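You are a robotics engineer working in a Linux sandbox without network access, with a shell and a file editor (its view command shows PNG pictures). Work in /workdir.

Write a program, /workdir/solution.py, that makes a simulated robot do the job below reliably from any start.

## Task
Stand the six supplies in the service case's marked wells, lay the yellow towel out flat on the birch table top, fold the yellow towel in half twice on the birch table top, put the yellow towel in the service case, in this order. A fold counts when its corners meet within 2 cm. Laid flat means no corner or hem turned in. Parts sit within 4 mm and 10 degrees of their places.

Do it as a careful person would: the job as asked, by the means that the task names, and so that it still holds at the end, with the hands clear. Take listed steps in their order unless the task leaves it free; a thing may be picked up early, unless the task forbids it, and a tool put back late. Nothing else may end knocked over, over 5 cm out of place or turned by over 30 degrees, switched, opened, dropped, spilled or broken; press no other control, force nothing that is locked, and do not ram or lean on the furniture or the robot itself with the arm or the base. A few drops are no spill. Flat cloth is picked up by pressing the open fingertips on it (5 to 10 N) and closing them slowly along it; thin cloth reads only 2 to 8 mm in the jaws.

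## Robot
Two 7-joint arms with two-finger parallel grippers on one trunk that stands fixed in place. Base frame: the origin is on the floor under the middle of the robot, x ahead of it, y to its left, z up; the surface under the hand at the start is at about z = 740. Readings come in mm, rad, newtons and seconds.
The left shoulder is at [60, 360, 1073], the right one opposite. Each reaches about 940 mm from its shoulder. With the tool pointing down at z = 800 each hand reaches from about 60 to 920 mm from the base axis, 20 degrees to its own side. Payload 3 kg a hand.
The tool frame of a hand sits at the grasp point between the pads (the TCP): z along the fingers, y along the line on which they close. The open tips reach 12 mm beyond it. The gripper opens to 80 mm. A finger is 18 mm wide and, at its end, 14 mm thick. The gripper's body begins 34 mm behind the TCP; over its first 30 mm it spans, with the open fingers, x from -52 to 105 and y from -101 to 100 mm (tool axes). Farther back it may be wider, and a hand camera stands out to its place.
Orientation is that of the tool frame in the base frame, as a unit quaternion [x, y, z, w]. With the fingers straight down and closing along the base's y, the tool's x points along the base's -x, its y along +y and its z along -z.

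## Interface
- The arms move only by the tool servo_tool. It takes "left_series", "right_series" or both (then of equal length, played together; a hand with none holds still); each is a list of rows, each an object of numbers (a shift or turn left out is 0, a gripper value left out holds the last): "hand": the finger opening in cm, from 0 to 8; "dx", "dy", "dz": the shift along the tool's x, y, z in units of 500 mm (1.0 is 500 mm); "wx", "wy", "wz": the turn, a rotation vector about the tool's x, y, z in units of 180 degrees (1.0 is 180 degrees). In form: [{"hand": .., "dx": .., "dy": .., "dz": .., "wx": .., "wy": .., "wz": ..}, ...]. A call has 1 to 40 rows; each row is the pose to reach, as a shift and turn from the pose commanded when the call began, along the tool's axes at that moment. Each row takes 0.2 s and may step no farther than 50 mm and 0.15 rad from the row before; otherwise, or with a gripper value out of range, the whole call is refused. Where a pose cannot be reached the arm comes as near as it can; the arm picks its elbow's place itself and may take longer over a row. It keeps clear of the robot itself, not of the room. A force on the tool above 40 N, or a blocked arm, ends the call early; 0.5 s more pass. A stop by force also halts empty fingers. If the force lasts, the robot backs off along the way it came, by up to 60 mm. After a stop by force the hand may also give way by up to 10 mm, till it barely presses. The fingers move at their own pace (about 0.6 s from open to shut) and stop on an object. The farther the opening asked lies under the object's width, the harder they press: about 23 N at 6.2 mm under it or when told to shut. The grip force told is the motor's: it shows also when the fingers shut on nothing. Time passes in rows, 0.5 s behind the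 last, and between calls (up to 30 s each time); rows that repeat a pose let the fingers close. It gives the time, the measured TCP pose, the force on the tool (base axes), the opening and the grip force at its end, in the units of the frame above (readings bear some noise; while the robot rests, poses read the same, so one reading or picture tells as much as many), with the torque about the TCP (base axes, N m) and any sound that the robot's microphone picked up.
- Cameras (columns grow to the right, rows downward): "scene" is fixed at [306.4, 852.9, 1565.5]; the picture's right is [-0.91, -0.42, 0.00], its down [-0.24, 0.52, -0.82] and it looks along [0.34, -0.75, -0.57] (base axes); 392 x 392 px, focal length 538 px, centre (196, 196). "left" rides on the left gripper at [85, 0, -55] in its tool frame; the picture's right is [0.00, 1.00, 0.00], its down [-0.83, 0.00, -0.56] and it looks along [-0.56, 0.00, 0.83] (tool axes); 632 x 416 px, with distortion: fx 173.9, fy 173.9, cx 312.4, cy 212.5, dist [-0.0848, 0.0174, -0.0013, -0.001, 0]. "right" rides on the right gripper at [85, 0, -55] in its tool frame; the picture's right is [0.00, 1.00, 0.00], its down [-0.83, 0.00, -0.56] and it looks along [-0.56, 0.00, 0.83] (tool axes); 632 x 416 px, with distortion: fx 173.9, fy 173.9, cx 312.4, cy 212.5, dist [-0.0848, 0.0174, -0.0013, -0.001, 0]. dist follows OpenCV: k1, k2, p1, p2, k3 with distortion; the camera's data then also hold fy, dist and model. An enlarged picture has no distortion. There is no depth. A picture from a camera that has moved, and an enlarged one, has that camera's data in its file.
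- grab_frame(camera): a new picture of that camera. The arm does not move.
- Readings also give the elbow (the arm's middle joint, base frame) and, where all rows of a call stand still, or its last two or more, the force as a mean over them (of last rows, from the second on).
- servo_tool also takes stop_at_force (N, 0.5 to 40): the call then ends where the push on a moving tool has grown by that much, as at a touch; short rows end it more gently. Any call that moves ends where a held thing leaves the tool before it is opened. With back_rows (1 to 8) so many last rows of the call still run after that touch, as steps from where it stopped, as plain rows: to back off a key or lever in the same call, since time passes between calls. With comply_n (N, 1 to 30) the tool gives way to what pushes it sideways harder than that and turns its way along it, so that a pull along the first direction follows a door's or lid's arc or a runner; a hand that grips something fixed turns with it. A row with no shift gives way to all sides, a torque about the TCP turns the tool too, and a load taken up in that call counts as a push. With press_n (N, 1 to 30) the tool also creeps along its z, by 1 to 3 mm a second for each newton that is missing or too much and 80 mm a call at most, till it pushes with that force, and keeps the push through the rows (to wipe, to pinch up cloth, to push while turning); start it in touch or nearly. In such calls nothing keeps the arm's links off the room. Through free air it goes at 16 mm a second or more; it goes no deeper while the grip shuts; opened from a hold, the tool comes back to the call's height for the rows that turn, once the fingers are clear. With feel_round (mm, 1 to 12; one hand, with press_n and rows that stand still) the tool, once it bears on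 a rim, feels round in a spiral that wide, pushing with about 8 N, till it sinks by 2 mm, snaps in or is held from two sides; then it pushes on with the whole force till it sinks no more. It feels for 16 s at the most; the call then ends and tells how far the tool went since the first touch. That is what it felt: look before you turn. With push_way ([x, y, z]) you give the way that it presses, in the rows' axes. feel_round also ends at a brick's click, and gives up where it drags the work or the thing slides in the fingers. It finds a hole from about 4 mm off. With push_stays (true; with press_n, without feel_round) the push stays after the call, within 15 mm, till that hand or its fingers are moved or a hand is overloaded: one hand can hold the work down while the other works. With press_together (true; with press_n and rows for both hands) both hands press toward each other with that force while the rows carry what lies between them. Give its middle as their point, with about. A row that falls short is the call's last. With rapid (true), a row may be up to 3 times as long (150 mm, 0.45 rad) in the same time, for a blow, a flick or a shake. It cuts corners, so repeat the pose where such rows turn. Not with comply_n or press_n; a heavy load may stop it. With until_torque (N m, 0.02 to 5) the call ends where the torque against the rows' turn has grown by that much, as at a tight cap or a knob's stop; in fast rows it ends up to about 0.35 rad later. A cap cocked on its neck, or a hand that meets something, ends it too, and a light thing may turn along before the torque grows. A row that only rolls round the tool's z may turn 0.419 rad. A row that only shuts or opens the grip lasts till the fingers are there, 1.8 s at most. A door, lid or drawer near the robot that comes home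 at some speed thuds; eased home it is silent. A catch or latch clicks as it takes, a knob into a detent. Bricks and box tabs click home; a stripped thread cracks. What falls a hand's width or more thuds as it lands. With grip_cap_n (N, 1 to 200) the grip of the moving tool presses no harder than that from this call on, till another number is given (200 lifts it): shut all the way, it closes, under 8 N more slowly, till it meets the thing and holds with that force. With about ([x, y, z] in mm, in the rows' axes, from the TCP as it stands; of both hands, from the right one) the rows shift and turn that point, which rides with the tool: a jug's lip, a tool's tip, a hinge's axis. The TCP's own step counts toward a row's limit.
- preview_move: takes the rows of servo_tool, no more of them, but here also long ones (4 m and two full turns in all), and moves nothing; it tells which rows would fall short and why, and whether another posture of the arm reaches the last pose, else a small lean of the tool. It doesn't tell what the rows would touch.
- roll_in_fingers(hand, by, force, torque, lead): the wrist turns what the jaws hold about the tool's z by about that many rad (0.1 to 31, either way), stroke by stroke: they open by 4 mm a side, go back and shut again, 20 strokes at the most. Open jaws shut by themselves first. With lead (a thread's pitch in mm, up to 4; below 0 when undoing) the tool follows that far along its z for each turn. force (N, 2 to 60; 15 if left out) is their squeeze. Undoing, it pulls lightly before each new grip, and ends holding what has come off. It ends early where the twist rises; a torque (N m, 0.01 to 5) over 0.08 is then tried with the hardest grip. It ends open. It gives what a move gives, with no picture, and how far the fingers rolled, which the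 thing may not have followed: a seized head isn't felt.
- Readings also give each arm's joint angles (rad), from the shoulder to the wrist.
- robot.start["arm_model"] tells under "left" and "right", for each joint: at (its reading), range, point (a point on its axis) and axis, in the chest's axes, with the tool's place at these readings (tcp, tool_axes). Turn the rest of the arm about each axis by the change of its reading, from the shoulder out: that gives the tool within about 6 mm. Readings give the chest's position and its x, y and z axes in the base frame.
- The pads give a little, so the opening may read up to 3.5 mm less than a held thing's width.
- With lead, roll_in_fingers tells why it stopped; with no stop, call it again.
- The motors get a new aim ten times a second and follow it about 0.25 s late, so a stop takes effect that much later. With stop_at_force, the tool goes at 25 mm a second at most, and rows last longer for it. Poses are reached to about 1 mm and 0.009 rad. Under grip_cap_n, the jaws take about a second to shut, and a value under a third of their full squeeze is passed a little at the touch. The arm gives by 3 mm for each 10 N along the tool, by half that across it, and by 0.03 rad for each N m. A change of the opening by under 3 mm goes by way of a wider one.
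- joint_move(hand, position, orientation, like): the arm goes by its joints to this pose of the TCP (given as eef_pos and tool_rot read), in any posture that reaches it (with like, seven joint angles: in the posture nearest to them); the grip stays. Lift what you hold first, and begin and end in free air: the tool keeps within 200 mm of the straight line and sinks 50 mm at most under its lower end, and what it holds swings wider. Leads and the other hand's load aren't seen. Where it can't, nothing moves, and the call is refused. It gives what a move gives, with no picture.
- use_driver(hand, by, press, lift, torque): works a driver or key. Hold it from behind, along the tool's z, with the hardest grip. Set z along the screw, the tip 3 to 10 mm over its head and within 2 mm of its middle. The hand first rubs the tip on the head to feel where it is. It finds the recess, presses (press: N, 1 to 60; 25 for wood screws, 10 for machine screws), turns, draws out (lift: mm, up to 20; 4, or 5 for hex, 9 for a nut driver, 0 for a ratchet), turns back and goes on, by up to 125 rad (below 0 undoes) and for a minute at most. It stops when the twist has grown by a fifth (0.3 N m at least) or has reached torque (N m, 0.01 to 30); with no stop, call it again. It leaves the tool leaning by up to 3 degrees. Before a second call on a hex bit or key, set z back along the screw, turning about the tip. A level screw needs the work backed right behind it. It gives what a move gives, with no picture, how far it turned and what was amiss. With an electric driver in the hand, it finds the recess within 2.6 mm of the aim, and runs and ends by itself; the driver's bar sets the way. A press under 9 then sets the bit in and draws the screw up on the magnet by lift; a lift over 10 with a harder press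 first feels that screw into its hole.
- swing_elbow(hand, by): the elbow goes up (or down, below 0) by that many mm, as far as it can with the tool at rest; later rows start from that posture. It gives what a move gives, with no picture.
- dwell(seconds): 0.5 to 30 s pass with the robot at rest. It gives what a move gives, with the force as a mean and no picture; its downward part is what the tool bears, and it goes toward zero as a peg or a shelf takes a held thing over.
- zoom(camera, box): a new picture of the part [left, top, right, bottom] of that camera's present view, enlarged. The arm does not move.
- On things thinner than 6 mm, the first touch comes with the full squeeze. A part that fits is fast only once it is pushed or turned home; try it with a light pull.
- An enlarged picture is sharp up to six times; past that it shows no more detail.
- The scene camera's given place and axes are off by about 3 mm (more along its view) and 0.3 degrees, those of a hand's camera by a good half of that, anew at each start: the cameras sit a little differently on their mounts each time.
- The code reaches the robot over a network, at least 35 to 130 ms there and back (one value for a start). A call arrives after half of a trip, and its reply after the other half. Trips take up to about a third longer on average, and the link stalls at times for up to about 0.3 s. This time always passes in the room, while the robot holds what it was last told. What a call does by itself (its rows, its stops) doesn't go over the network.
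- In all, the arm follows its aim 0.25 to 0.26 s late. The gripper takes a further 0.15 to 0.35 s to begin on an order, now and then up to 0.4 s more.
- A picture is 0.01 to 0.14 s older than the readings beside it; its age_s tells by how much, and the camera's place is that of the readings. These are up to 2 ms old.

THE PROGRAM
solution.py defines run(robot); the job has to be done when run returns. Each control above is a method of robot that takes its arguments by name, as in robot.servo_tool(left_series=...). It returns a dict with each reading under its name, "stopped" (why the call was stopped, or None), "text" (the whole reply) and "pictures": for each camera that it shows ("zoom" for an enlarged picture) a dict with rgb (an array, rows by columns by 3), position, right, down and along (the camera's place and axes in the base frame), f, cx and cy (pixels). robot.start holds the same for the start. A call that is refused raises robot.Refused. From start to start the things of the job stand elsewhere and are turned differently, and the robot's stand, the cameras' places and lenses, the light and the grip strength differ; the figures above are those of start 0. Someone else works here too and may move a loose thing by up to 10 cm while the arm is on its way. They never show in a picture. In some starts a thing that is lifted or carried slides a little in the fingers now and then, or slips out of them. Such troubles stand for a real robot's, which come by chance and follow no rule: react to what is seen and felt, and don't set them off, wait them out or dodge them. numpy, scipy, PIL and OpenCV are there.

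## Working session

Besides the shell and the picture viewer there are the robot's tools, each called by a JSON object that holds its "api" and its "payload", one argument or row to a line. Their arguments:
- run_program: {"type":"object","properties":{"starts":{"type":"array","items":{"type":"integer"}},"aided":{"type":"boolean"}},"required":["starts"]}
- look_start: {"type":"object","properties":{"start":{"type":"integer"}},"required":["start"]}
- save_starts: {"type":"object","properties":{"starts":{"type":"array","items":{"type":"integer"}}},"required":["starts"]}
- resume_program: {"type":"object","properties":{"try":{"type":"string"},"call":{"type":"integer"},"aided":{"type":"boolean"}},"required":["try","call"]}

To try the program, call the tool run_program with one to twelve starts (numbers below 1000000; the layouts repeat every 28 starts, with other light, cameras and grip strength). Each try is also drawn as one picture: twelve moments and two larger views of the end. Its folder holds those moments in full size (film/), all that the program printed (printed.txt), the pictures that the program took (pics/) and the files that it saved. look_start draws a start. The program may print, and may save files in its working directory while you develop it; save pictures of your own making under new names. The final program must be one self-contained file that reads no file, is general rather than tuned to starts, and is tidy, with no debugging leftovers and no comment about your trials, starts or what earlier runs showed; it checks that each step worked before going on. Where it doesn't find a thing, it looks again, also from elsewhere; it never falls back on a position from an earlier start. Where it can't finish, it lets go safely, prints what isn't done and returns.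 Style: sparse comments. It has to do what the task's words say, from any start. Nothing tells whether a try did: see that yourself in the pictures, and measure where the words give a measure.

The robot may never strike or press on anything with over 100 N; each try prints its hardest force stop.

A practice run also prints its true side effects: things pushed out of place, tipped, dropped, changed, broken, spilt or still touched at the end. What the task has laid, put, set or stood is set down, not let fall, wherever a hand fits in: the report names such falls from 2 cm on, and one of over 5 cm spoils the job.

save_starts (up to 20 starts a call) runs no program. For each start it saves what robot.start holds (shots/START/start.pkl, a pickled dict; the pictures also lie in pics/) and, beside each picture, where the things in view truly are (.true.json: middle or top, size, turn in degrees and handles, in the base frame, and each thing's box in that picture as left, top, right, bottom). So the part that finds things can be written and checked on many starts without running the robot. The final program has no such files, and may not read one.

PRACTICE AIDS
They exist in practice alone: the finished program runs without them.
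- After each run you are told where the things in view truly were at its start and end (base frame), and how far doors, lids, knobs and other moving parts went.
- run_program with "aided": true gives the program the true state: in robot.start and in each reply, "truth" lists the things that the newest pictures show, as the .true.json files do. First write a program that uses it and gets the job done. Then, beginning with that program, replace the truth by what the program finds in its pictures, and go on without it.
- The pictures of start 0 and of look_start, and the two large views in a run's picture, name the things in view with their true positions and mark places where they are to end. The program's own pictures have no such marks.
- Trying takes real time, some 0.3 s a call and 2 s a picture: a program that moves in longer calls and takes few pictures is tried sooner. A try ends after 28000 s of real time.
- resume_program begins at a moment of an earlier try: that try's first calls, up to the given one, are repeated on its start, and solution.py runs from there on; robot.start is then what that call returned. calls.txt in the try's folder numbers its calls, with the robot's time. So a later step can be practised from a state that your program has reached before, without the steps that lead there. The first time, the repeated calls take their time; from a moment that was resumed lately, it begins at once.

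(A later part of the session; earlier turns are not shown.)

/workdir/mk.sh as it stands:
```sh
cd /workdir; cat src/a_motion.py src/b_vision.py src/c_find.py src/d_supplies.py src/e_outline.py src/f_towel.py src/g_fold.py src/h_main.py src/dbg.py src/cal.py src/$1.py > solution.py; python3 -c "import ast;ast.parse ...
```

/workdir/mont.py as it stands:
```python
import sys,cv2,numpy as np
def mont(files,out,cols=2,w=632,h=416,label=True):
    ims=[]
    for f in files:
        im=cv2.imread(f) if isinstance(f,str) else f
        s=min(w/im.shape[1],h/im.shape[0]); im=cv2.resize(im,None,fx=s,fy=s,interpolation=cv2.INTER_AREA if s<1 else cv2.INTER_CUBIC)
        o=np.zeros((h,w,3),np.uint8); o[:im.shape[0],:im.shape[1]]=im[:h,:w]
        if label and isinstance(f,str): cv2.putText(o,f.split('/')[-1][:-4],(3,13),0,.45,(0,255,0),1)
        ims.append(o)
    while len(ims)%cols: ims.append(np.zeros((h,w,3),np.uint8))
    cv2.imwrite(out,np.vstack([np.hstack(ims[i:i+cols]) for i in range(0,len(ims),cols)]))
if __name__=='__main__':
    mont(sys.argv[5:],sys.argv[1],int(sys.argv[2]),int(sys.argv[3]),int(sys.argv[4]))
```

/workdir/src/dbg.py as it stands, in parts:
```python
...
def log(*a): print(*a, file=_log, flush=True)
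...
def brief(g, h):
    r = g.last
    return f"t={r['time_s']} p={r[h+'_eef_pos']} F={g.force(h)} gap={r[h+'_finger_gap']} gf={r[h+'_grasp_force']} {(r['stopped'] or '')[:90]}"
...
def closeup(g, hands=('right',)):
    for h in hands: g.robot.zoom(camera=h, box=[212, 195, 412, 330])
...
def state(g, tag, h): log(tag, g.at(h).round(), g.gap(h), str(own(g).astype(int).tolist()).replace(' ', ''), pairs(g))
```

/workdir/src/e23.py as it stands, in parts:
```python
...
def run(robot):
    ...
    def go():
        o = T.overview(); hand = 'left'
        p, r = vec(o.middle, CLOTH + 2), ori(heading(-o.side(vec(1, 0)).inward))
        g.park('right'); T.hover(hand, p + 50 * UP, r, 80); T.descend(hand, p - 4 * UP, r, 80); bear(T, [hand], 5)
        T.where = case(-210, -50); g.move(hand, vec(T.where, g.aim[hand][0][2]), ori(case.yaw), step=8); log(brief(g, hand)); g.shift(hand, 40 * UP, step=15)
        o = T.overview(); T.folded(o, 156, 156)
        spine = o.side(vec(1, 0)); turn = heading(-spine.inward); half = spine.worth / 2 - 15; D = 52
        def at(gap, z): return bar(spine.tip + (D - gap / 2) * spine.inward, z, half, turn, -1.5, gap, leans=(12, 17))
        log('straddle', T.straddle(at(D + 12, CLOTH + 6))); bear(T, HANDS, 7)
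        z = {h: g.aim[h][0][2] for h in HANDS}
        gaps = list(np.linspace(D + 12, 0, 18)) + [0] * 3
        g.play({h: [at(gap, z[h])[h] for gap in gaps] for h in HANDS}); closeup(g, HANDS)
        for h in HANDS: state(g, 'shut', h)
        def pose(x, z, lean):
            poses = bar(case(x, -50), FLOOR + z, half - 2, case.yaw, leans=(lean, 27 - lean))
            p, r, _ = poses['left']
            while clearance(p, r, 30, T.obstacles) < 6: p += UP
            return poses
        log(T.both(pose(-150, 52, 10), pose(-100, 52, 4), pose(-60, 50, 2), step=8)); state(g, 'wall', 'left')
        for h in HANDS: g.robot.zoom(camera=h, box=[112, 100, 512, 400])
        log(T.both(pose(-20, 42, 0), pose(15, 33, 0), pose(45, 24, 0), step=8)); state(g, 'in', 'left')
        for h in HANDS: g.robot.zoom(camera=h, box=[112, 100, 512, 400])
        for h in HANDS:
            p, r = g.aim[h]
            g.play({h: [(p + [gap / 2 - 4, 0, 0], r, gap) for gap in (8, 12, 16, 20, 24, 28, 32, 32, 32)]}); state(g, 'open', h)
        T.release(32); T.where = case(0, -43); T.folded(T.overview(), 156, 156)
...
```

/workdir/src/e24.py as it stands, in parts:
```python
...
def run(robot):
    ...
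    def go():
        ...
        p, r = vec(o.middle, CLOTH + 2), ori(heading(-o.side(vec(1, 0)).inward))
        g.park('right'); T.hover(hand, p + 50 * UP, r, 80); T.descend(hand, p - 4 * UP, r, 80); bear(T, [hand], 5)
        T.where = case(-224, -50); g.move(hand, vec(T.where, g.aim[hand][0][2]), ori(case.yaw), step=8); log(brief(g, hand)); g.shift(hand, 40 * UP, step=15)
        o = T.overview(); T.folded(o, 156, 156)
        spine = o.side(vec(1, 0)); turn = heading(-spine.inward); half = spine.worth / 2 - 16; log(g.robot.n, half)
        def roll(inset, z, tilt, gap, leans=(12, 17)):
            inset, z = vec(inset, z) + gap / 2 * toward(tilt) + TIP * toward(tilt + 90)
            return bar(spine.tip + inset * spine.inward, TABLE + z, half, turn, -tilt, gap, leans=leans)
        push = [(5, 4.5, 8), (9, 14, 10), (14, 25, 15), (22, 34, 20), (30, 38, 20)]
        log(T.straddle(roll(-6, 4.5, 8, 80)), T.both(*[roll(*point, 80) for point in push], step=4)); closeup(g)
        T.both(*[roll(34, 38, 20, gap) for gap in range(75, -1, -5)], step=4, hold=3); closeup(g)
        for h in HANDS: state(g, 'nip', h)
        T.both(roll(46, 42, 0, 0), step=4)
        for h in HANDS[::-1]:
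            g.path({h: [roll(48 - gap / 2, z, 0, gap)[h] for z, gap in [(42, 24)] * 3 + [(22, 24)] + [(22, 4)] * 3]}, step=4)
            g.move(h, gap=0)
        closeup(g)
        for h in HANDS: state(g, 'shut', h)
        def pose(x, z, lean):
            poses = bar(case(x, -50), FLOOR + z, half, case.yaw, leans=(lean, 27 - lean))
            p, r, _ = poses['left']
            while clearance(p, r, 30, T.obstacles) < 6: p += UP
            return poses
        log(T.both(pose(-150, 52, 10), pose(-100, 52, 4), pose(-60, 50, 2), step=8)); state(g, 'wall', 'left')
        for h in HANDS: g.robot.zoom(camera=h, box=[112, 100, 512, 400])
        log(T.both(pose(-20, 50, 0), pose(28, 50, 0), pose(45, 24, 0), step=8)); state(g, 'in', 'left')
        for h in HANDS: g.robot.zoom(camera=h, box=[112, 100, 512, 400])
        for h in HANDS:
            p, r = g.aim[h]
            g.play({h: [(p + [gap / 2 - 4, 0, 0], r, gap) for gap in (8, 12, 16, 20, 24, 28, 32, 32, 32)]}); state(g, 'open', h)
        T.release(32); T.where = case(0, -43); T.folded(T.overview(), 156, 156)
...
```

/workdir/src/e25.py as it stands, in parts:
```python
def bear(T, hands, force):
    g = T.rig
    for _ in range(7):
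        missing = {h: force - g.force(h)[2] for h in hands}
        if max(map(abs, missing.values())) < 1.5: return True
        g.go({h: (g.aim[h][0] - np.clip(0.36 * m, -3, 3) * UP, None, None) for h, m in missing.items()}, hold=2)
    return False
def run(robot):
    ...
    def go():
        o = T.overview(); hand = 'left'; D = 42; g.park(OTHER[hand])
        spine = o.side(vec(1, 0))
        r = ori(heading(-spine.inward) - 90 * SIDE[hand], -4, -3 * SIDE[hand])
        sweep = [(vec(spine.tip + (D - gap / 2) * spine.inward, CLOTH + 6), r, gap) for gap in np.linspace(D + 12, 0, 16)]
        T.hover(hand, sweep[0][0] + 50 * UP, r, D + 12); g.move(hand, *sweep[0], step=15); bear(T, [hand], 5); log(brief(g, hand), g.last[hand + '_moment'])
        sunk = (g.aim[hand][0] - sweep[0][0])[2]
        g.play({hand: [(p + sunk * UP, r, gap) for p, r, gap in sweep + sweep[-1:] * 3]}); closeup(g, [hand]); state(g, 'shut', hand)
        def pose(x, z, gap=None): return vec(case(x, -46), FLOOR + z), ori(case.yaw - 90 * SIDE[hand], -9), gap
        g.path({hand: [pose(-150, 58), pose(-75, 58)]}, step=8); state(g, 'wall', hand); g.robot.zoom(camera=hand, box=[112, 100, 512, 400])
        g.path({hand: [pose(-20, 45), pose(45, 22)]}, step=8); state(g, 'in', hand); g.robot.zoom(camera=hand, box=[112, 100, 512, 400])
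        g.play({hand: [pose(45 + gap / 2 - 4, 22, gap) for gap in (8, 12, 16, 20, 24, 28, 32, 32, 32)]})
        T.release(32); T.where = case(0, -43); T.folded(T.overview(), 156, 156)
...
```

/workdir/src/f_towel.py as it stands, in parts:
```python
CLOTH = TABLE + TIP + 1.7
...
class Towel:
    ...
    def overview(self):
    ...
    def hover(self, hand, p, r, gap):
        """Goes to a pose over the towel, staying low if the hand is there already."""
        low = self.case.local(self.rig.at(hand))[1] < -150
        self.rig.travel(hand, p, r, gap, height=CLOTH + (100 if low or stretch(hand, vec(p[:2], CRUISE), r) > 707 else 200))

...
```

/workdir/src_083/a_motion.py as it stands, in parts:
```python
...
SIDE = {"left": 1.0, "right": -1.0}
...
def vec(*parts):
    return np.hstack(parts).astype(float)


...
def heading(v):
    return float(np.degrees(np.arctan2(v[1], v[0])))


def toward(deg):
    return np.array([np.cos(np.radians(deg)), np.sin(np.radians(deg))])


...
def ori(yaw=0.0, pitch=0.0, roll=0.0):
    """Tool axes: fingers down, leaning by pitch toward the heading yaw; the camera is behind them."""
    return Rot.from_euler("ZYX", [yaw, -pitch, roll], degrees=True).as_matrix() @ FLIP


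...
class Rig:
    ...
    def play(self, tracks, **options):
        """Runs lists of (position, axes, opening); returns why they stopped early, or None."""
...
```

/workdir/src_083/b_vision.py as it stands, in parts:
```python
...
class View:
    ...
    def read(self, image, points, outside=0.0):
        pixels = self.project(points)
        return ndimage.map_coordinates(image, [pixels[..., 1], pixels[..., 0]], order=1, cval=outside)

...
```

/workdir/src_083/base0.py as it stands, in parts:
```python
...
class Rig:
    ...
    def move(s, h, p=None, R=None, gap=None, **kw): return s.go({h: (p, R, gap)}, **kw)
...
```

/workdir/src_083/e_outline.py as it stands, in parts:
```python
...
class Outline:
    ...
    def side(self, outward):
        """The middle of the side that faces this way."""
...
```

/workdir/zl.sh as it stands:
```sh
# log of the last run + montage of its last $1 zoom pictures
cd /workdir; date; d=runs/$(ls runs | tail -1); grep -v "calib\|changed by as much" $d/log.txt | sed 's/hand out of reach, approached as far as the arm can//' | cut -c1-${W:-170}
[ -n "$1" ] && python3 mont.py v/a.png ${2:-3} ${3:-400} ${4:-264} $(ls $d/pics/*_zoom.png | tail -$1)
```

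{"api": "resume_program", "payload": {
  "try": "091_start10",
  "call": 174,
  "aided": true
}}

```text
start 10: the program ran to its end; ended at 455 s after 30 calls; force stops 0; side effects: none; picture: runs/093_start10/film.png
truly, at the start (base frame, mm): air duster can middle [810.0, 206.0, 789.0], turned -104.0 degrees; screen cleaner bottle middle [814.0, 270.0, 781.0], turned -107.0 degrees; foam swab tube middle [824.0, 341.0, 782.0], turned -33.0 degrees; thermal paste jar middle [803.0, 20.0, 763.0], turned -160.0 degrees; fan oil bottle middle [767.0, 271.0, 773.0], turned 89.0 degrees; solder coil tube middle [827.0, 154.0, 776.0], turned -62.0 degrees; yellow towel middle [619.0, -157.0, 762.0], its own corners [[701.0, -109.0, 749.0], [683.0, -166.0, 741.0], [624.0, -242.0, 748.0], [524.0, -62.0, 741.0]], 19% lying open; birch table top top [661.0, 115.0, 740.0], turned 90.0 degrees; service case top [621.0, 147.0, 747.0], turned 90.0 degrees; amplifier knob middle [571.0, 405.0, 749.0], turned -65.0 degrees; amplifier knob middle [571.0, 465.0, 749.0], turned -130.0 degrees; amplifier knob middle [627.0, 405.0, 749.0], turned -110.0 degrees; amplifier knob middle [627.0, 465.0, 749.0], turned -30.0 degrees; fuse cap middle [683.0, 405.0, 753.0], turned -90.0 degrees; service case middle [621.0, 190.0, 756.0], turned -90.0 degrees; amplifier knob middle [683.0, 465.0, 749.0], turned -80.0 degrees
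truly, at the end (base frame, mm): air duster can middle [810.0, 206.0, 789.0], turned -104.0 degrees; screen cleaner bottle middle [814.0, 270.0, 781.0], turned -107.0 degrees; foam swab tube middle [824.0, 341.0, 782.0], turned -33.0 degrees; thermal paste jar middle [803.0, 20.0, 763.0], turned -160.0 degrees; fan oil bottle middle [767.0, 271.0, 773.0], turned 89.0 degrees; solder coil tube middle [827.0, 154.0, 776.0], turned -62.0 degrees; yellow towel middle [614.0, 150.0, 751.0], its own corners [[543.0, 84.0, 758.0], [534.0, 84.0, 748.0], [527.0, 86.0, 749.0], [527.0, 84.0, 756.0]], 27% lying open; birch table top top [661.0, 115.0, 740.0], turned 90.0 degrees; service case top [621.0, 147.0, 747.0], turned 90.0 degrees; blue t-shirt middle [506.0, -504.0, 781.0], its own corners (two of the hem, then the upper outer ends) [[370.0, -460.0, 742.0], [506.0, -486.0, 741.0], [420.0, -580.0, 743.0], [436.0, -425.0, 741.0]], the middle of its top edge [645.0, -512.0, 749.0], 13% lying open; service case middle [621.0, 190.0, 756.0], turned -90.0 degrees; service kit leaflet middle [962.0, 154.0, 873.0], turned -90.0 degrees; tube shield middle [739.0, 405.0, 771.0], turned -90.0 degrees; fuse cap middle [683.0, 405.0, 753.0], turned -90.0 degrees; tube shield middle [795.0, 405.0, 771.0], turned -90.0 degrees; amplifier knob middle [627.0, 405.0, 749.0], turned -110.0 degrees
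```

```bash
cd /workdir; sh zl.sh 5 5 360 250 | grep -v bear
```

```text
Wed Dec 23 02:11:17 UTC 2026
edge 236.0 246.0
view[9] t=412.6 area=0.261 own=[[318,64,749],[325,62,741],[317,64,742],[316,62,748]] open=0.27 top=757.0 
t=429.8 p=[463.0, 137.6, 754.8] F=[-1.12  0.96  5.86] gap=53.9 gf=0.1  [-0.03, -0.08, 0.02]
shut [437. 137. 755.] 12.4 [[328,48,748],[334,47,741],[326,48,742],[325,45,747]] pairs=[9,6,8,4,6,11]
wall [545. 145. 805.] 3.7 [[440,83,746],[438,78,741],[431,79,742],[430,78,748]] pairs=[7,6,7,11,11,11]
in [667. 143. 773.] 3.7 [[541,87,762],[535,83,748],[528,86,749],[528,84,756]] pairs=[16,7,8,15,18,11]
view[30] t=454.3 area=0.271 own=[[543,84,758],[534,84,748],[527,86,749],[527,84,756]] open=0.27 top=769.0 
 folded? [163.9 171.1] 0.947 pairs=[13,7,7,16,18,11]
```

View /workdir/v/a.png

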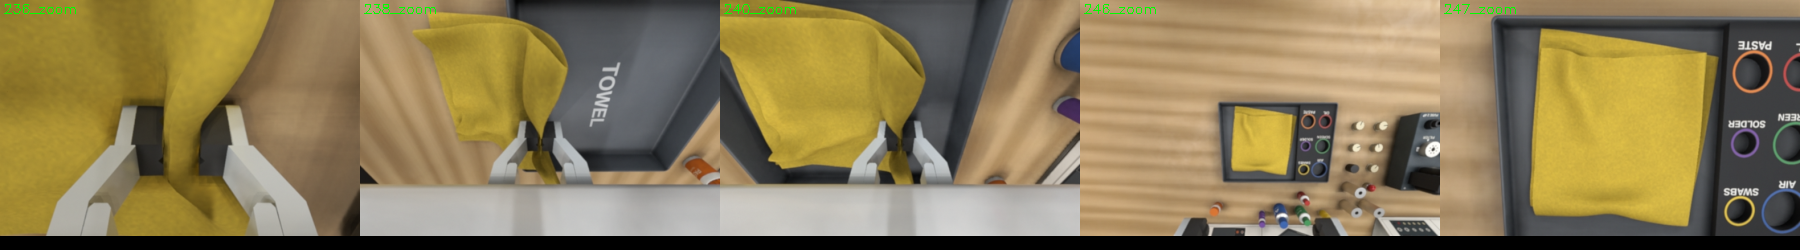

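```bash
cd /workdir; python3 - <<'E'
s=open('/workdir/src/e23.py').read()
i=s.index("        o = T.overview(); hand = 'left'"); j=s.index("        o = T.overview(); T.folded")
s=s[:i]+s[j:]
s=s.replace('D = 52','D = 44').replace('-1.5, gap','-3, gap').replace('HANDS, 7','HANDS, 4').replace('0, 18)','0, 16)')
s=s.replace("pose(-20, 42, 0), pose(15, 33, 0), pose(45, 24, 0)","pose(-20, 50, 0), pose(28, 50, 0), pose(45, 24, 0)")
open('/workdir/src/e26.py','w').write(s)
E
sh mk.sh e26
```

```text
(no output)
```

{"api": "resume_program", "payload": {
  "try": "091_start10",
  "call": 174,
  "aided": true
}}

```text
start 10: the program ran to its end; ended at 464 s after 38 calls; force stops 0; side effects: none; picture: runs/094_start10/film.png
truly, at the start (base frame, mm): air duster can middle [810.0, 206.0, 789.0], turned -104.0 degrees; screen cleaner bottle middle [814.0, 270.0, 781.0], turned -107.0 degrees; foam swab tube middle [824.0, 341.0, 782.0], turned -33.0 degrees; thermal paste jar middle [803.0, 20.0, 763.0], turned -160.0 degrees; fan oil bottle middle [767.0, 271.0, 773.0], turned 89.0 degrees; solder coil tube middle [827.0, 154.0, 776.0], turned -62.0 degrees; yellow towel middle [619.0, -157.0, 762.0], its own corners [[701.0, -109.0, 749.0], [683.0, -166.0, 741.0], [624.0, -242.0, 748.0], [524.0, -62.0, 741.0]], 19% lying open; birch table top top [661.0, 115.0, 740.0], turned 90.0 degrees; service case top [621.0, 147.0, 747.0], turned 90.0 degrees; amplifier knob middle [571.0, 405.0, 749.0], turned -65.0 degrees; amplifier knob middle [571.0, 465.0, 749.0], turned -130.0 degrees; amplifier knob middle [627.0, 405.0, 749.0], turned -110.0 degrees; amplifier knob middle [627.0, 465.0, 749.0], turned -30.0 degrees; fuse cap middle [683.0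, 405.0, 753.0], turned -90.0 degrees; service case middle [621.0, 190.0, 756.0], turned -90.0 degrees; amplifier knob middle [683.0, 465.0, 749.0], turned -80.0 degrees
truly, at the end (base frame, mm): air duster can middle [810.0, 206.0, 789.0], turned -104.0 degrees; screen cleaner bottle middle [814.0, 270.0, 781.0], turned -107.0 degrees; foam swab tube middle [824.0, 341.0, 782.0], turned -33.0 degrees; thermal paste jar middle [803.0, 20.0, 763.0], turned -160.0 degrees; fan oil bottle middle [767.0, 271.0, 773.0], turned 89.0 degrees; solder coil tube middle [827.0, 154.0, 776.0], turned -62.0 degrees; yellow towel middle [618.0, 147.0, 751.0], its own corners [[544.0, 81.0, 754.0], [530.0, 88.0, 748.0], [528.0, 89.0, 749.0], [528.0, 90.0, 756.0]], 26% lying open; birch table top top [661.0, 115.0, 740.0], turned 90.0 degrees; service case top [621.0, 147.0, 747.0], turned 90.0 degrees; blue t-shirt middle [506.0, -504.0, 781.0], its own corners (two of the hem, then the upper outer ends) [[370.0, -460.0, 742.0], [506.0, -486.0, 741.0], [420.0, -580.0, 743.0], [436.0, -425.0, 741.0]], the middle of its top edge [645.0, -512.0, 749.0], 13% lying open; service case middle [621.0, 190.0, 756.0], turned -90.0 degrees; service kit leaflet middle [962.0, 154.0, 873.0], turned -90.0 degrees; tube shield middle [739.0, 405.0, 771.0], turned -90.0 degrees; fuse cap middle [683.0, 405.0, 753.0], turned -90.0 degrees; tube shield middle [795.0, 405.0, 771.0], turned -90.0 degrees; amplifier knob middle [627.0, 405.0, 749.0], turned -110.0 degrees
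```

```bash
cd /workdir; sh zl.sh 8 4 400 270 | grep -v bear
```

```text
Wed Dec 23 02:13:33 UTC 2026
edge 236.0 246.0
view[8] t=410.4 area=0.261 own=[[318,64,749],[325,62,741],[317,64,742],[316,62,748]] open=0.27 top=757.0 
 folded? [161.9 163.2] 0.968 pairs=[11,6,8,3,7,11]
straddle True
shut [435. 204. 756.] 3.2 [[321,50,748],[325,50,741],[318,51,742],[317,49,747]] pairs=[8,5,7,4,7,10]
shut [435.  72. 759.] 11.2 [[321,50,748],[325,50,741],[318,51,742],[317,49,747]] pairs=[8,5,7,4,7,10]
True
wall [560. 204. 798.] 3.4 [[447,67,746],[437,71,741],[431,74,742],[431,73,747]] pairs=[12,5,7,17,18,9]
True
in [665. 202. 815.] 3.4 [[544,82,754],[530,88,748],[529,89,749],[529,90,756]] pairs=[16,7,2,17,17,8]
open [678. 203. 816.] 32.1 [[544,81,754],[530,88,748],[529,89,749],[529,89,756]] pairs=[17,7,2,17,18,8]
open [677.  75. 771.] 31.9 [[544,81,754],[530,88,748],[528,89,749],[528,90,756]] pairs=[17,7,2,18,19,8]
view[38] t=463.5 area=0.267 own=[[544,81,754],[530,88,748],[528,89,749],[528,90,756]] open=0.26 top=769.0 
 folded? [165.3 167.5] 0.944 pairs=[17,7,2,18,19,8]
```

View /workdir/v/a.png

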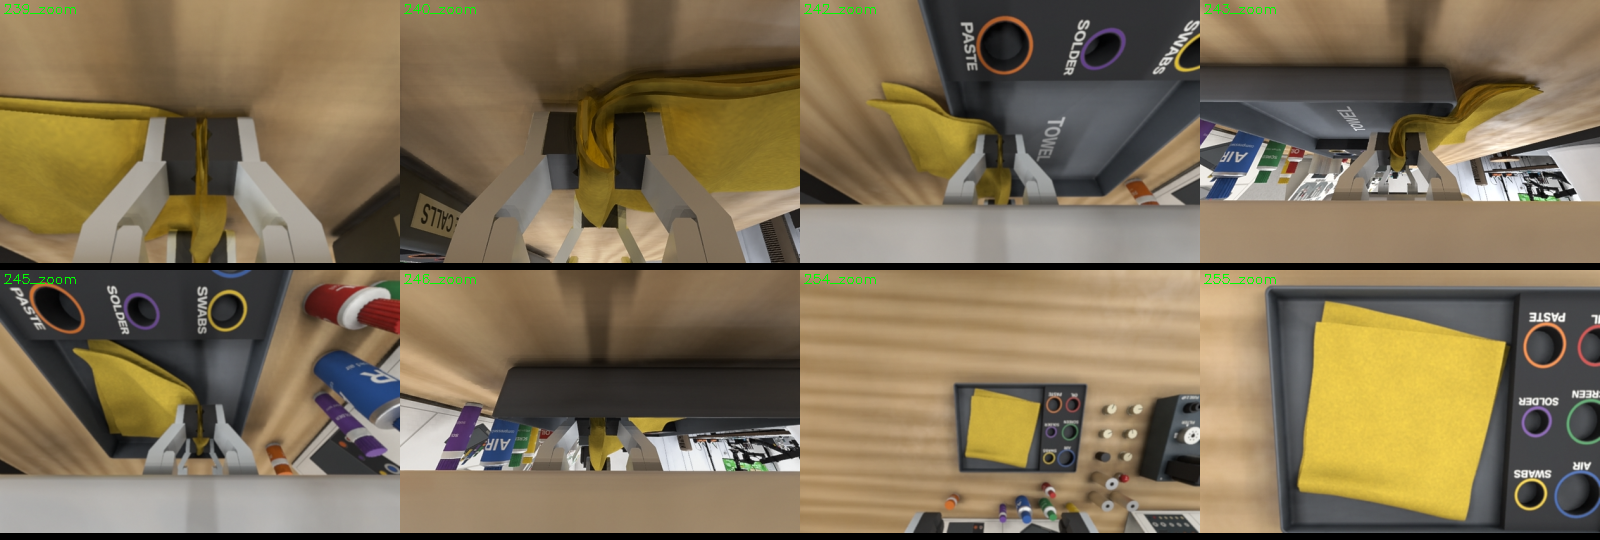

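```bash
cd /workdir; python3 - <<'E'
s=open('/workdir/src/e25.py').read()
i=s.index("        sweep = ["); j=s.index("        def pose(x, z, gap")
s=s[:i]+'''        def at(pin, gap, z): return vec(spine.tip + (pin - gap / 2) * spine.inward, z), r, gap
        D = 48
        T.hover(hand, at(D, D + 10, CLOTH + 50)[0], r, D + 10); g.move(hand, *at(D, D + 10, CLOTH + 6), step=15); bear(T, [hand], 3); log(brief(g, hand), g.last[hand + '_moment'])
        z = g.aim[hand][0][2]
        g.play({hand: [at(D, gap, z) for gap in [54, 50, 46, 42, 38, 34, 30, 26, 26, 26]]}); closeup(g, [hand]); state(g, 'up', hand)
        g.play({hand: [at(D - back, gap, z + up) for back, gap, up in [(0, 26, 3), (0, 22, 6), (1, 18, 9), (3, 14, 10), (5, 10, 10), (7, 6, 10)] + [(9, 0, 10)] * 4]}); closeup(g, [hand]); state(g, 'shut', hand)
'''+s[j:]
s=s.replace('pose(45, 22)','pose(48, 26)').replace('45 + gap / 2 - 4, 22','48 + gap / 2 - 4, 26')
open('/workdir/src/e27.py','w').write(s)
E
sh mk.sh e27
```

```text
(no output)
```

{"api": "resume_program", "payload": {
  "try": "091_start10",
  "call": 174,
  "aided": true
}}

```text
start 10: the program ran to its end; ended at 455 s after 33 calls; force stops 0; side effects: none; picture: runs/095_start10/film.png
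truly, at the start (base frame, mm): air duster can middle [810.0, 206.0, 789.0], turned -104.0 degrees; screen cleaner bottle middle [814.0, 270.0, 781.0], turned -107.0 degrees; foam swab tube middle [824.0, 341.0, 782.0], turned -33.0 degrees; thermal paste jar middle [803.0, 20.0, 763.0], turned -160.0 degrees; fan oil bottle middle [767.0, 271.0, 773.0], turned 89.0 degrees; solder coil tube middle [827.0, 154.0, 776.0], turned -62.0 degrees; yellow towel middle [619.0, -157.0, 762.0], its own corners [[701.0, -109.0, 749.0], [683.0, -166.0, 741.0], [624.0, -242.0, 748.0], [524.0, -62.0, 741.0]], 19% lying open; birch table top top [661.0, 115.0, 740.0], turned 90.0 degrees; service case top [621.0, 147.0, 747.0], turned 90.0 degrees; amplifier knob middle [571.0, 405.0, 749.0], turned -65.0 degrees; amplifier knob middle [571.0, 465.0, 749.0], turned -130.0 degrees; amplifier knob middle [627.0, 405.0, 749.0], turned -110.0 degrees; amplifier knob middle [627.0, 465.0, 749.0], turned -30.0 degrees; fuse cap middle [683.0, 405.0, 753.0], turned -90.0 degrees; service case middle [621.0, 190.0, 756.0], turned -90.0 degrees; amplifier knob middle [683.0, 465.0, 749.0], turned -80.0 degrees
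truly, at the end (base frame, mm): air duster can middle [810.0, 206.0, 789.0], turned -104.0 degrees; screen cleaner bottle middle [814.0, 270.0, 781.0], turned -107.0 degrees; foam swab tube middle [824.0, 341.0, 782.0], turned -33.0 degrees; thermal paste jar middle [803.0, 20.0, 763.0], turned -160.0 degrees; fan oil bottle middle [767.0, 271.0, 773.0], turned 89.0 degrees; solder coil tube middle [827.0, 154.0, 776.0], turned -62.0 degrees; yellow towel middle [622.0, 146.0, 751.0], its own corners [[561.0, 69.0, 754.0], [543.0, 76.0, 748.0], [541.0, 75.0, 750.0], [542.0, 74.0, 756.0]], 27% lying open; birch table top top [661.0, 115.0, 740.0], turned 90.0 degrees; service case top [621.0, 147.0, 747.0], turned 90.0 degrees; blue t-shirt middle [506.0, -504.0, 781.0], its own corners (two of the hem, then the upper outer ends) [[370.0, -460.0, 742.0], [506.0, -486.0, 741.0], [420.0, -580.0, 743.0], [436.0, -425.0, 741.0]], the middle of its top edge [645.0, -512.0, 749.0], 13% lying open; service case middle [621.0, 190.0, 756.0], turned -90.0 degrees; service kit leaflet middle [962.0, 154.0, 873.0], turned -90.0 degrees; tube shield middle [739.0, 405.0, 771.0], turned -90.0 degrees; fuse cap middle [683.0, 405.0, 753.0], turned -90.0 degrees; tube shield middle [795.0, 405.0, 771.0], turned -90.0 degrees; amplifier knob middle [627.0, 405.0, 749.0], turned -110.0 degrees
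```

```bash
cd /workdir; sh zl.sh 6 6 300 220 | grep -v bear
```

```text
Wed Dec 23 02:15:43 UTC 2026
edge 236.0 246.0
view[9] t=411.8 area=0.261 own=[[318,64,749],[325,62,741],[317,64,742],[316,62,748]] open=0.27 top=757.0 
t=430.5 p=[458.7, 136.5, 755.1] F=[-0.87  0.34  3.01] gap=58.0 gf=0.0  [-0.05, -0.01, 0.03]
up [443. 138. 755.] 25.6 [[321,62,748],[328,61,741],[320,62,742],[319,60,747]] pairs=[10,5,8,3,6,11]
shut [439. 137. 764.] 3.1 [[331,60,747],[324,60,741],[316,61,742],[316,60,748]] pairs=[9,6,8,15,16,11]
wall [546. 144. 804.] 3.1 [[442,77,746],[434,76,741],[426,78,742],[426,77,747]] pairs=[9,5,8,16,17,10]
in [669. 144. 773.] 3.1 [[562,69,754],[543,76,748],[541,75,750],[542,74,756]] pairs=[21,6,3,21,22,8]
view[33] t=454.7 area=0.271 own=[[561,69,754],[543,76,748],[541,75,750],[542,74,756]] open=0.27 top=770.0 
 folded? [167.6 167.9] 0.942 pairs=[20,6,3,20,21,8]
```

View /workdir/v/a.png

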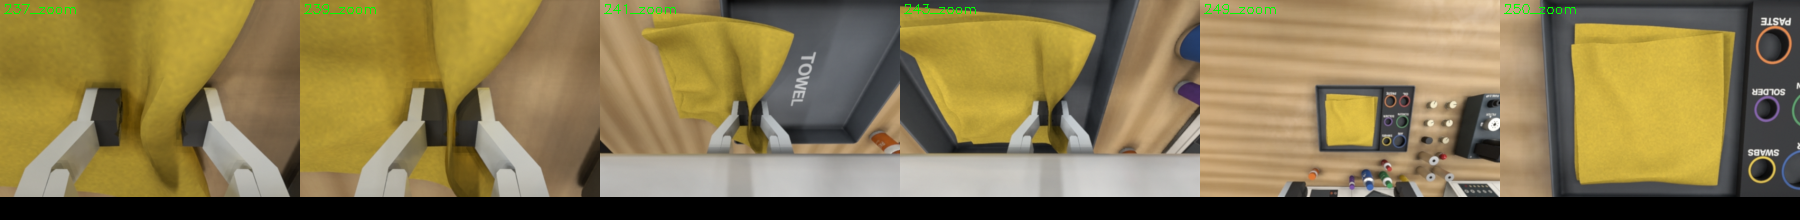

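```bash
cd /workdir
python3 - <<'E'
s=open('/workdir/src/e24.py').read()
i=s.index("        o = T.overview(); hand = 'left'"); j=s.index("        o = T.overview(); T.folded")
s=s[:i]+s[j:]
s=s.replace('[(5, 4.5, 8), (9, 14, 10), (14, 25, 15), (22, 34, 20), (30, 38, 20)]','[(11, 4, 8), (17, 12, 10), (22, 22, 15), (29, 31, 20), (36, 35, 20)]').replace('roll(-6, 4.5','roll(-6, 4')
s=s.replace('roll(34, 38, 20','roll(40, 35, 20').replace('roll(46, 42','roll(48, 41').replace('(42, 24)','(41, 24)').replace('roll(48 - gap','roll(50 - gap')
open('/workdir/src/e28.py','w').write(s)
E
sh mk.sh e28
```

```text
(no output)
```

{"api": "resume_program", "payload": {
  "try": "091_start10",
  "call": 174,
  "aided": true
}}

```text
start 10: the program ran to its end; ended at 479 s after 41 calls; force stops 0; side effects: none; picture: runs/096_start10/film.png
truly, at the start (base frame, mm): air duster can middle [810.0, 206.0, 789.0], turned -104.0 degrees; screen cleaner bottle middle [814.0, 270.0, 781.0], turned -107.0 degrees; foam swab tube middle [824.0, 341.0, 782.0], turned -33.0 degrees; thermal paste jar middle [803.0, 20.0, 763.0], turned -160.0 degrees; fan oil bottle middle [767.0, 271.0, 773.0], turned 89.0 degrees; solder coil tube middle [827.0, 154.0, 776.0], turned -62.0 degrees; yellow towel middle [619.0, -157.0, 762.0], its own corners [[701.0, -109.0, 749.0], [683.0, -166.0, 741.0], [624.0, -242.0, 748.0], [524.0, -62.0, 741.0]], 19% lying open; birch table top top [661.0, 115.0, 740.0], turned 90.0 degrees; service case top [621.0, 147.0, 747.0], turned 90.0 degrees; amplifier knob middle [571.0, 405.0, 749.0], turned -65.0 degrees; amplifier knob middle [571.0, 465.0, 749.0], turned -130.0 degrees; amplifier knob middle [627.0, 405.0, 749.0],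 turned -110.0 degrees; amplifier knob middle [627.0, 465.0, 749.0], turned -30.0 degrees; fuse cap middle [683.0, 405.0, 753.0], turned -90.0 degrees; service case middle [621.0, 190.0, 756.0], turned -90.0 degrees; amplifier knob middle [683.0, 465.0, 749.0], turned -80.0 degrees
truly, at the end (base frame, mm): air duster can middle [810.0, 206.0, 789.0], turned -104.0 degrees; screen cleaner bottle middle [814.0, 270.0, 781.0], turned -107.0 degrees; foam swab tube middle [824.0, 341.0, 782.0], turned -33.0 degrees; thermal paste jar middle [803.0, 20.0, 763.0], turned -160.0 degrees; fan oil bottle middle [767.0, 271.0, 773.0], turned 89.0 degrees; solder coil tube middle [827.0, 154.0, 776.0], turned -62.0 degrees; yellow towel middle [608.0, 169.0, 754.0], its own corners [[541.0, 120.0, 791.0], [536.0, 124.0, 781.0], [537.0, 124.0, 783.0], [540.0, 120.0, 789.0]], 24% lying open; birch table top top [661.0, 115.0, 740.0], turned 90.0 degrees; service case top [632.0, 148.0, 747.0], turned 92.0 degrees; blue t-shirt middle [506.0, -504.0, 781.0], its own corners (two of the hem, then the upper outer ends) [[370.0, -460.0, 742.0], [506.0, -486.0, 741.0], [420.0, -580.0, 743.0], [436.0, -425.0, 741.0]], the middle of its top edge [645.0, -512.0, 749.0], 13% lying open; service case middle [631.0, 192.0, 756.0], turned -88.0 degrees; service kit leaflet middle [962.0, 154.0, 873.0], turned -90.0 degrees; tube shield middle [739.0, 405.0, 771.0], turned -90.0 degrees; fuse cap middle [683.0, 405.0, 753.0], turned -90.0 degrees; tube shield middle [795.0, 405.0, 771.0], turned -90.0 degrees; amplifier knob middle [627.0, 405.0, 749.0], turned -110.0 degrees
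```

```bash
cd /workdir; sh zl.sh 9 5 360 250 | grep -v bear
```

```text
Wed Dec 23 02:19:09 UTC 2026
edge 236.0 246.0
view[9] t=412.6 area=0.261 own=[[318,64,749],[325,62,741],[317,64,742],[316,62,748]] open=0.27 top=757.0 
 folded? [161.9 162.9] 0.97 pairs=[11,6,8,3,7,11]
9 65.29829188027047
True True
nip [442. 203. 787.] 1.7 [[317,64,748],[324,62,741],[316,64,742],[315,62,747]] pairs=[10,5,8,3,6,11]
nip [442.  72. 786.] 3.6 [[317,64,748],[324,62,741],[316,64,742],[315,62,747]] pairs=[10,5,8,3,6,11]
shut [428. 204. 775.] 4.3 [[318,63,748],[324,62,741],[317,64,742],[316,62,747]] pairs=[9,5,7,2,6,10]
shut [428.  73. 774.] 0.2 [[318,63,748],[324,62,741],[317,64,742],[316,62,747]] pairs=[9,5,7,2,6,10]
True
wall [560. 205. 796.] 2.9 [[396,125,748],[402,120,741],[396,124,742],[394,123,747]] pairs=[10,5,7,3,6,10]
True
in [667. 205. 816.] 2.9 [[536,122,794],[533,126,784],[533,126,786],[534,122,792]] pairs=[11,7,2,3,9,9]
open [678. 205. 816.] 31.8 [[541,120,791],[536,124,781],[537,124,783],[540,120,789]] pairs=[12,8,2,2,10,10]
open [678.  74. 770.] 32.0 [[541,120,791],[536,124,781],[537,124,783],[540,120,789]] pairs=[12,8,2,2,10,10]
view[41] t=479.2 area=0.260 own=[[541,120,791],[536,124,781],[537,124,783],[540,120,789]] open=0.24 top=791.0 
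 folded? [165.7 166.7] 0.923 pairs=[12,8,2,2,10,10]
```

View /workdir/v/a.png

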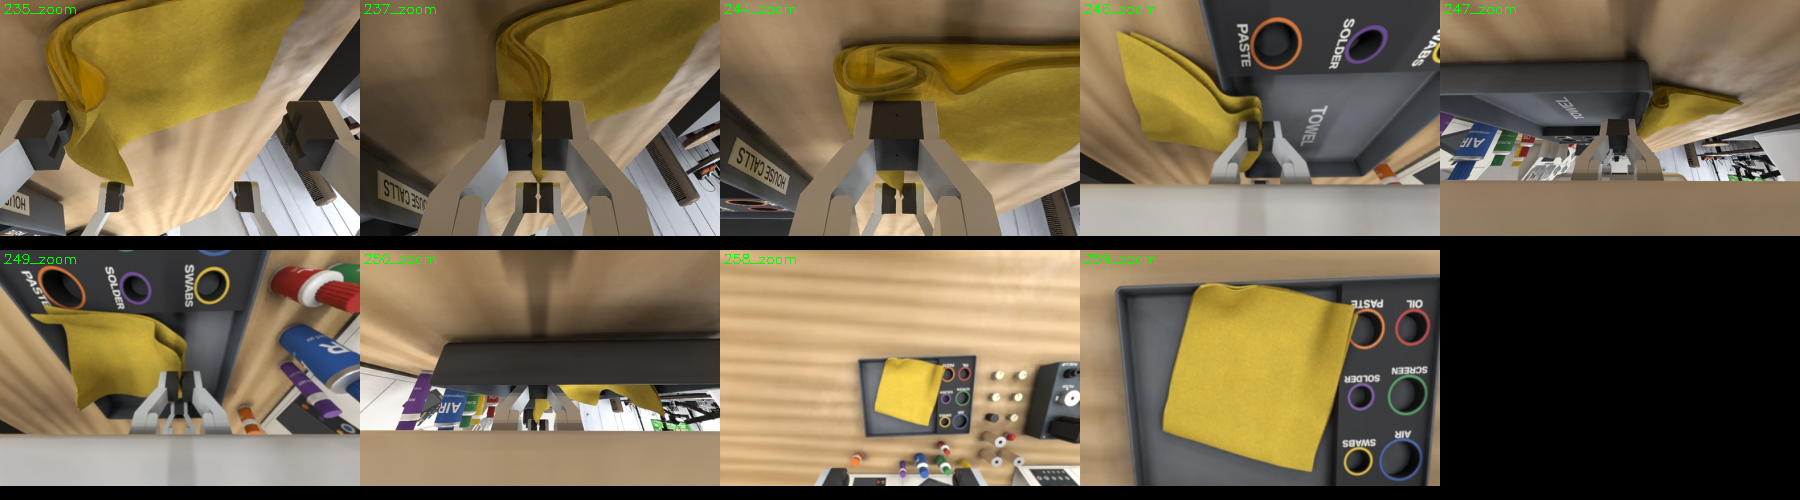

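```bash
cd /workdir
python3 - <<'E'
s=open('/workdir/src/e25.py').read()
s=s.replace("hand = 'left'; D = 42","hand = 'right'; D = 42")
s=s.replace("spine = o.side(vec(1, 0))","spine = o.side(vec(1, 0)); spine = spine._replace(tip=spine.tip + 48 * toward(heading(-spine.inward) + 90))")
s=s.replace("-4, -3 * SIDE","6, -3 * SIDE").replace("ori(case.yaw - 90 * SIDE[hand], -9)","ori(case.yaw + 8 - 90 * SIDE[hand], 10)").replace("case(x, -46)","case(x, -8)").replace("45, 22","42, 26").replace("45 + gap / 2 - 4, 22","42 + gap / 2 - 4, 26")
open('/workdir/src/e29.py','w').write(s)
E
sh mk.sh e29
```

```text
(no output)
```

{"api": "resume_program", "payload": {
  "try": "091_start10",
  "call": 174,
  "aided": true
}}

```text
start 10: the program ran to its end; ended at 455 s after 31 calls; force stops 0; side effects: none; picture: runs/097_start10/film.png
truly, at the start (base frame, mm): air duster can middle [810.0, 206.0, 789.0], turned -104.0 degrees; screen cleaner bottle middle [814.0, 270.0, 781.0], turned -107.0 degrees; foam swab tube middle [824.0, 341.0, 782.0], turned -33.0 degrees; thermal paste jar middle [803.0, 20.0, 763.0], turned -160.0 degrees; fan oil bottle middle [767.0, 271.0, 773.0], turned 89.0 degrees; solder coil tube middle [827.0, 154.0, 776.0], turned -62.0 degrees; yellow towel middle [619.0, -157.0, 762.0], its own corners [[701.0, -109.0, 749.0], [683.0, -166.0, 741.0], [624.0, -242.0, 748.0], [524.0, -62.0, 741.0]], 19% lying open; birch table top top [661.0, 115.0, 740.0], turned 90.0 degrees; service case top [621.0, 147.0, 747.0], turned 90.0 degrees; amplifier knob middle [571.0, 405.0, 749.0], turned -65.0 degrees; amplifier knob middle [571.0, 465.0, 749.0], turned -130.0 degrees; amplifier knob middle [627.0, 405.0, 749.0],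 turned -110.0 degrees; amplifier knob middle [627.0, 465.0, 749.0], turned -30.0 degrees; fuse cap middle [683.0, 405.0, 753.0], turned -90.0 degrees; service case middle [621.0, 190.0, 756.0], turned -90.0 degrees; amplifier knob middle [683.0, 465.0, 749.0], turned -80.0 degrees
truly, at the end (base frame, mm): air duster can middle [810.0, 206.0, 789.0], turned -104.0 degrees; screen cleaner bottle middle [814.0, 270.0, 781.0], turned -107.0 degrees; foam swab tube middle [824.0, 341.0, 782.0], turned -33.0 degrees; thermal paste jar middle [803.0, 20.0, 763.0], turned -160.0 degrees; fan oil bottle middle [767.0, 271.0, 773.0], turned 89.0 degrees; solder coil tube middle [827.0, 154.0, 776.0], turned -62.0 degrees; yellow towel middle [604.0, 155.0, 752.0], its own corners [[528.0, 103.0, 780.0], [525.0, 107.0, 764.0], [525.0, 108.0, 776.0], [526.0, 106.0, 782.0]], 25% lying open; birch table top top [661.0, 115.0, 740.0], turned 90.0 degrees; service case top [621.0, 147.0, 747.0], turned 90.0 degrees; blue t-shirt middle [506.0, -504.0, 781.0], its own corners (two of the hem, then the upper outer ends) [[370.0, -460.0, 742.0], [506.0, -486.0, 741.0], [420.0, -580.0, 743.0], [436.0, -425.0, 741.0]], the middle of its top edge [645.0, -512.0, 749.0], 13% lying open; service case middle [621.0, 190.0, 756.0], turned -90.0 degrees; service kit leaflet middle [962.0, 154.0, 873.0], turned -90.0 degrees; tube shield middle [739.0, 405.0, 771.0], turned -90.0 degrees; fuse cap middle [683.0, 405.0, 753.0], turned -90.0 degrees; tube shield middle [795.0, 405.0, 771.0], turned -90.0 degrees; amplifier knob middle [627.0, 405.0, 749.0], turned -110.0 degrees
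```

```bash
cd /workdir; sh zl.sh 5 5 340 240 | grep -v bear
```

```text
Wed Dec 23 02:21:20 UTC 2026
edge 236.0 246.0
view[9] t=412.6 area=0.261 own=[[318,64,749],[325,62,741],[317,64,742],[316,62,748]] open=0.27 top=757.0 
t=425.8 p=[462.5, 185.6, 755.0] F=[-1.24 -1.55  4.34] gap=53.6 gf=0.1  [-0.02, 0.03, -0.04]
shut [438. 185. 757.] 4.4 [[325,59,748],[331,57,741],[323,58,742],[322,56,747]] pairs=[9,5,8,4,6,11]
wall [546. 182. 804.] 4.1 [[404,113,748],[409,109,741],[402,113,742],[401,112,747]] pairs=[9,5,8,3,6,10]
in [663. 182. 772.] 4.4 [[527,104,781],[525,107,765],[524,110,778],[525,107,783]] pairs=[16,6,13,4,7,18]
view[31] t=454.8 area=0.267 own=[[528,103,780],[525,107,764],[525,108,776],[526,106,782]] open=0.25 top=782.0 
 folded? [167.3 168.5] 0.928 pairs=[17,6,12,4,7,18]
```

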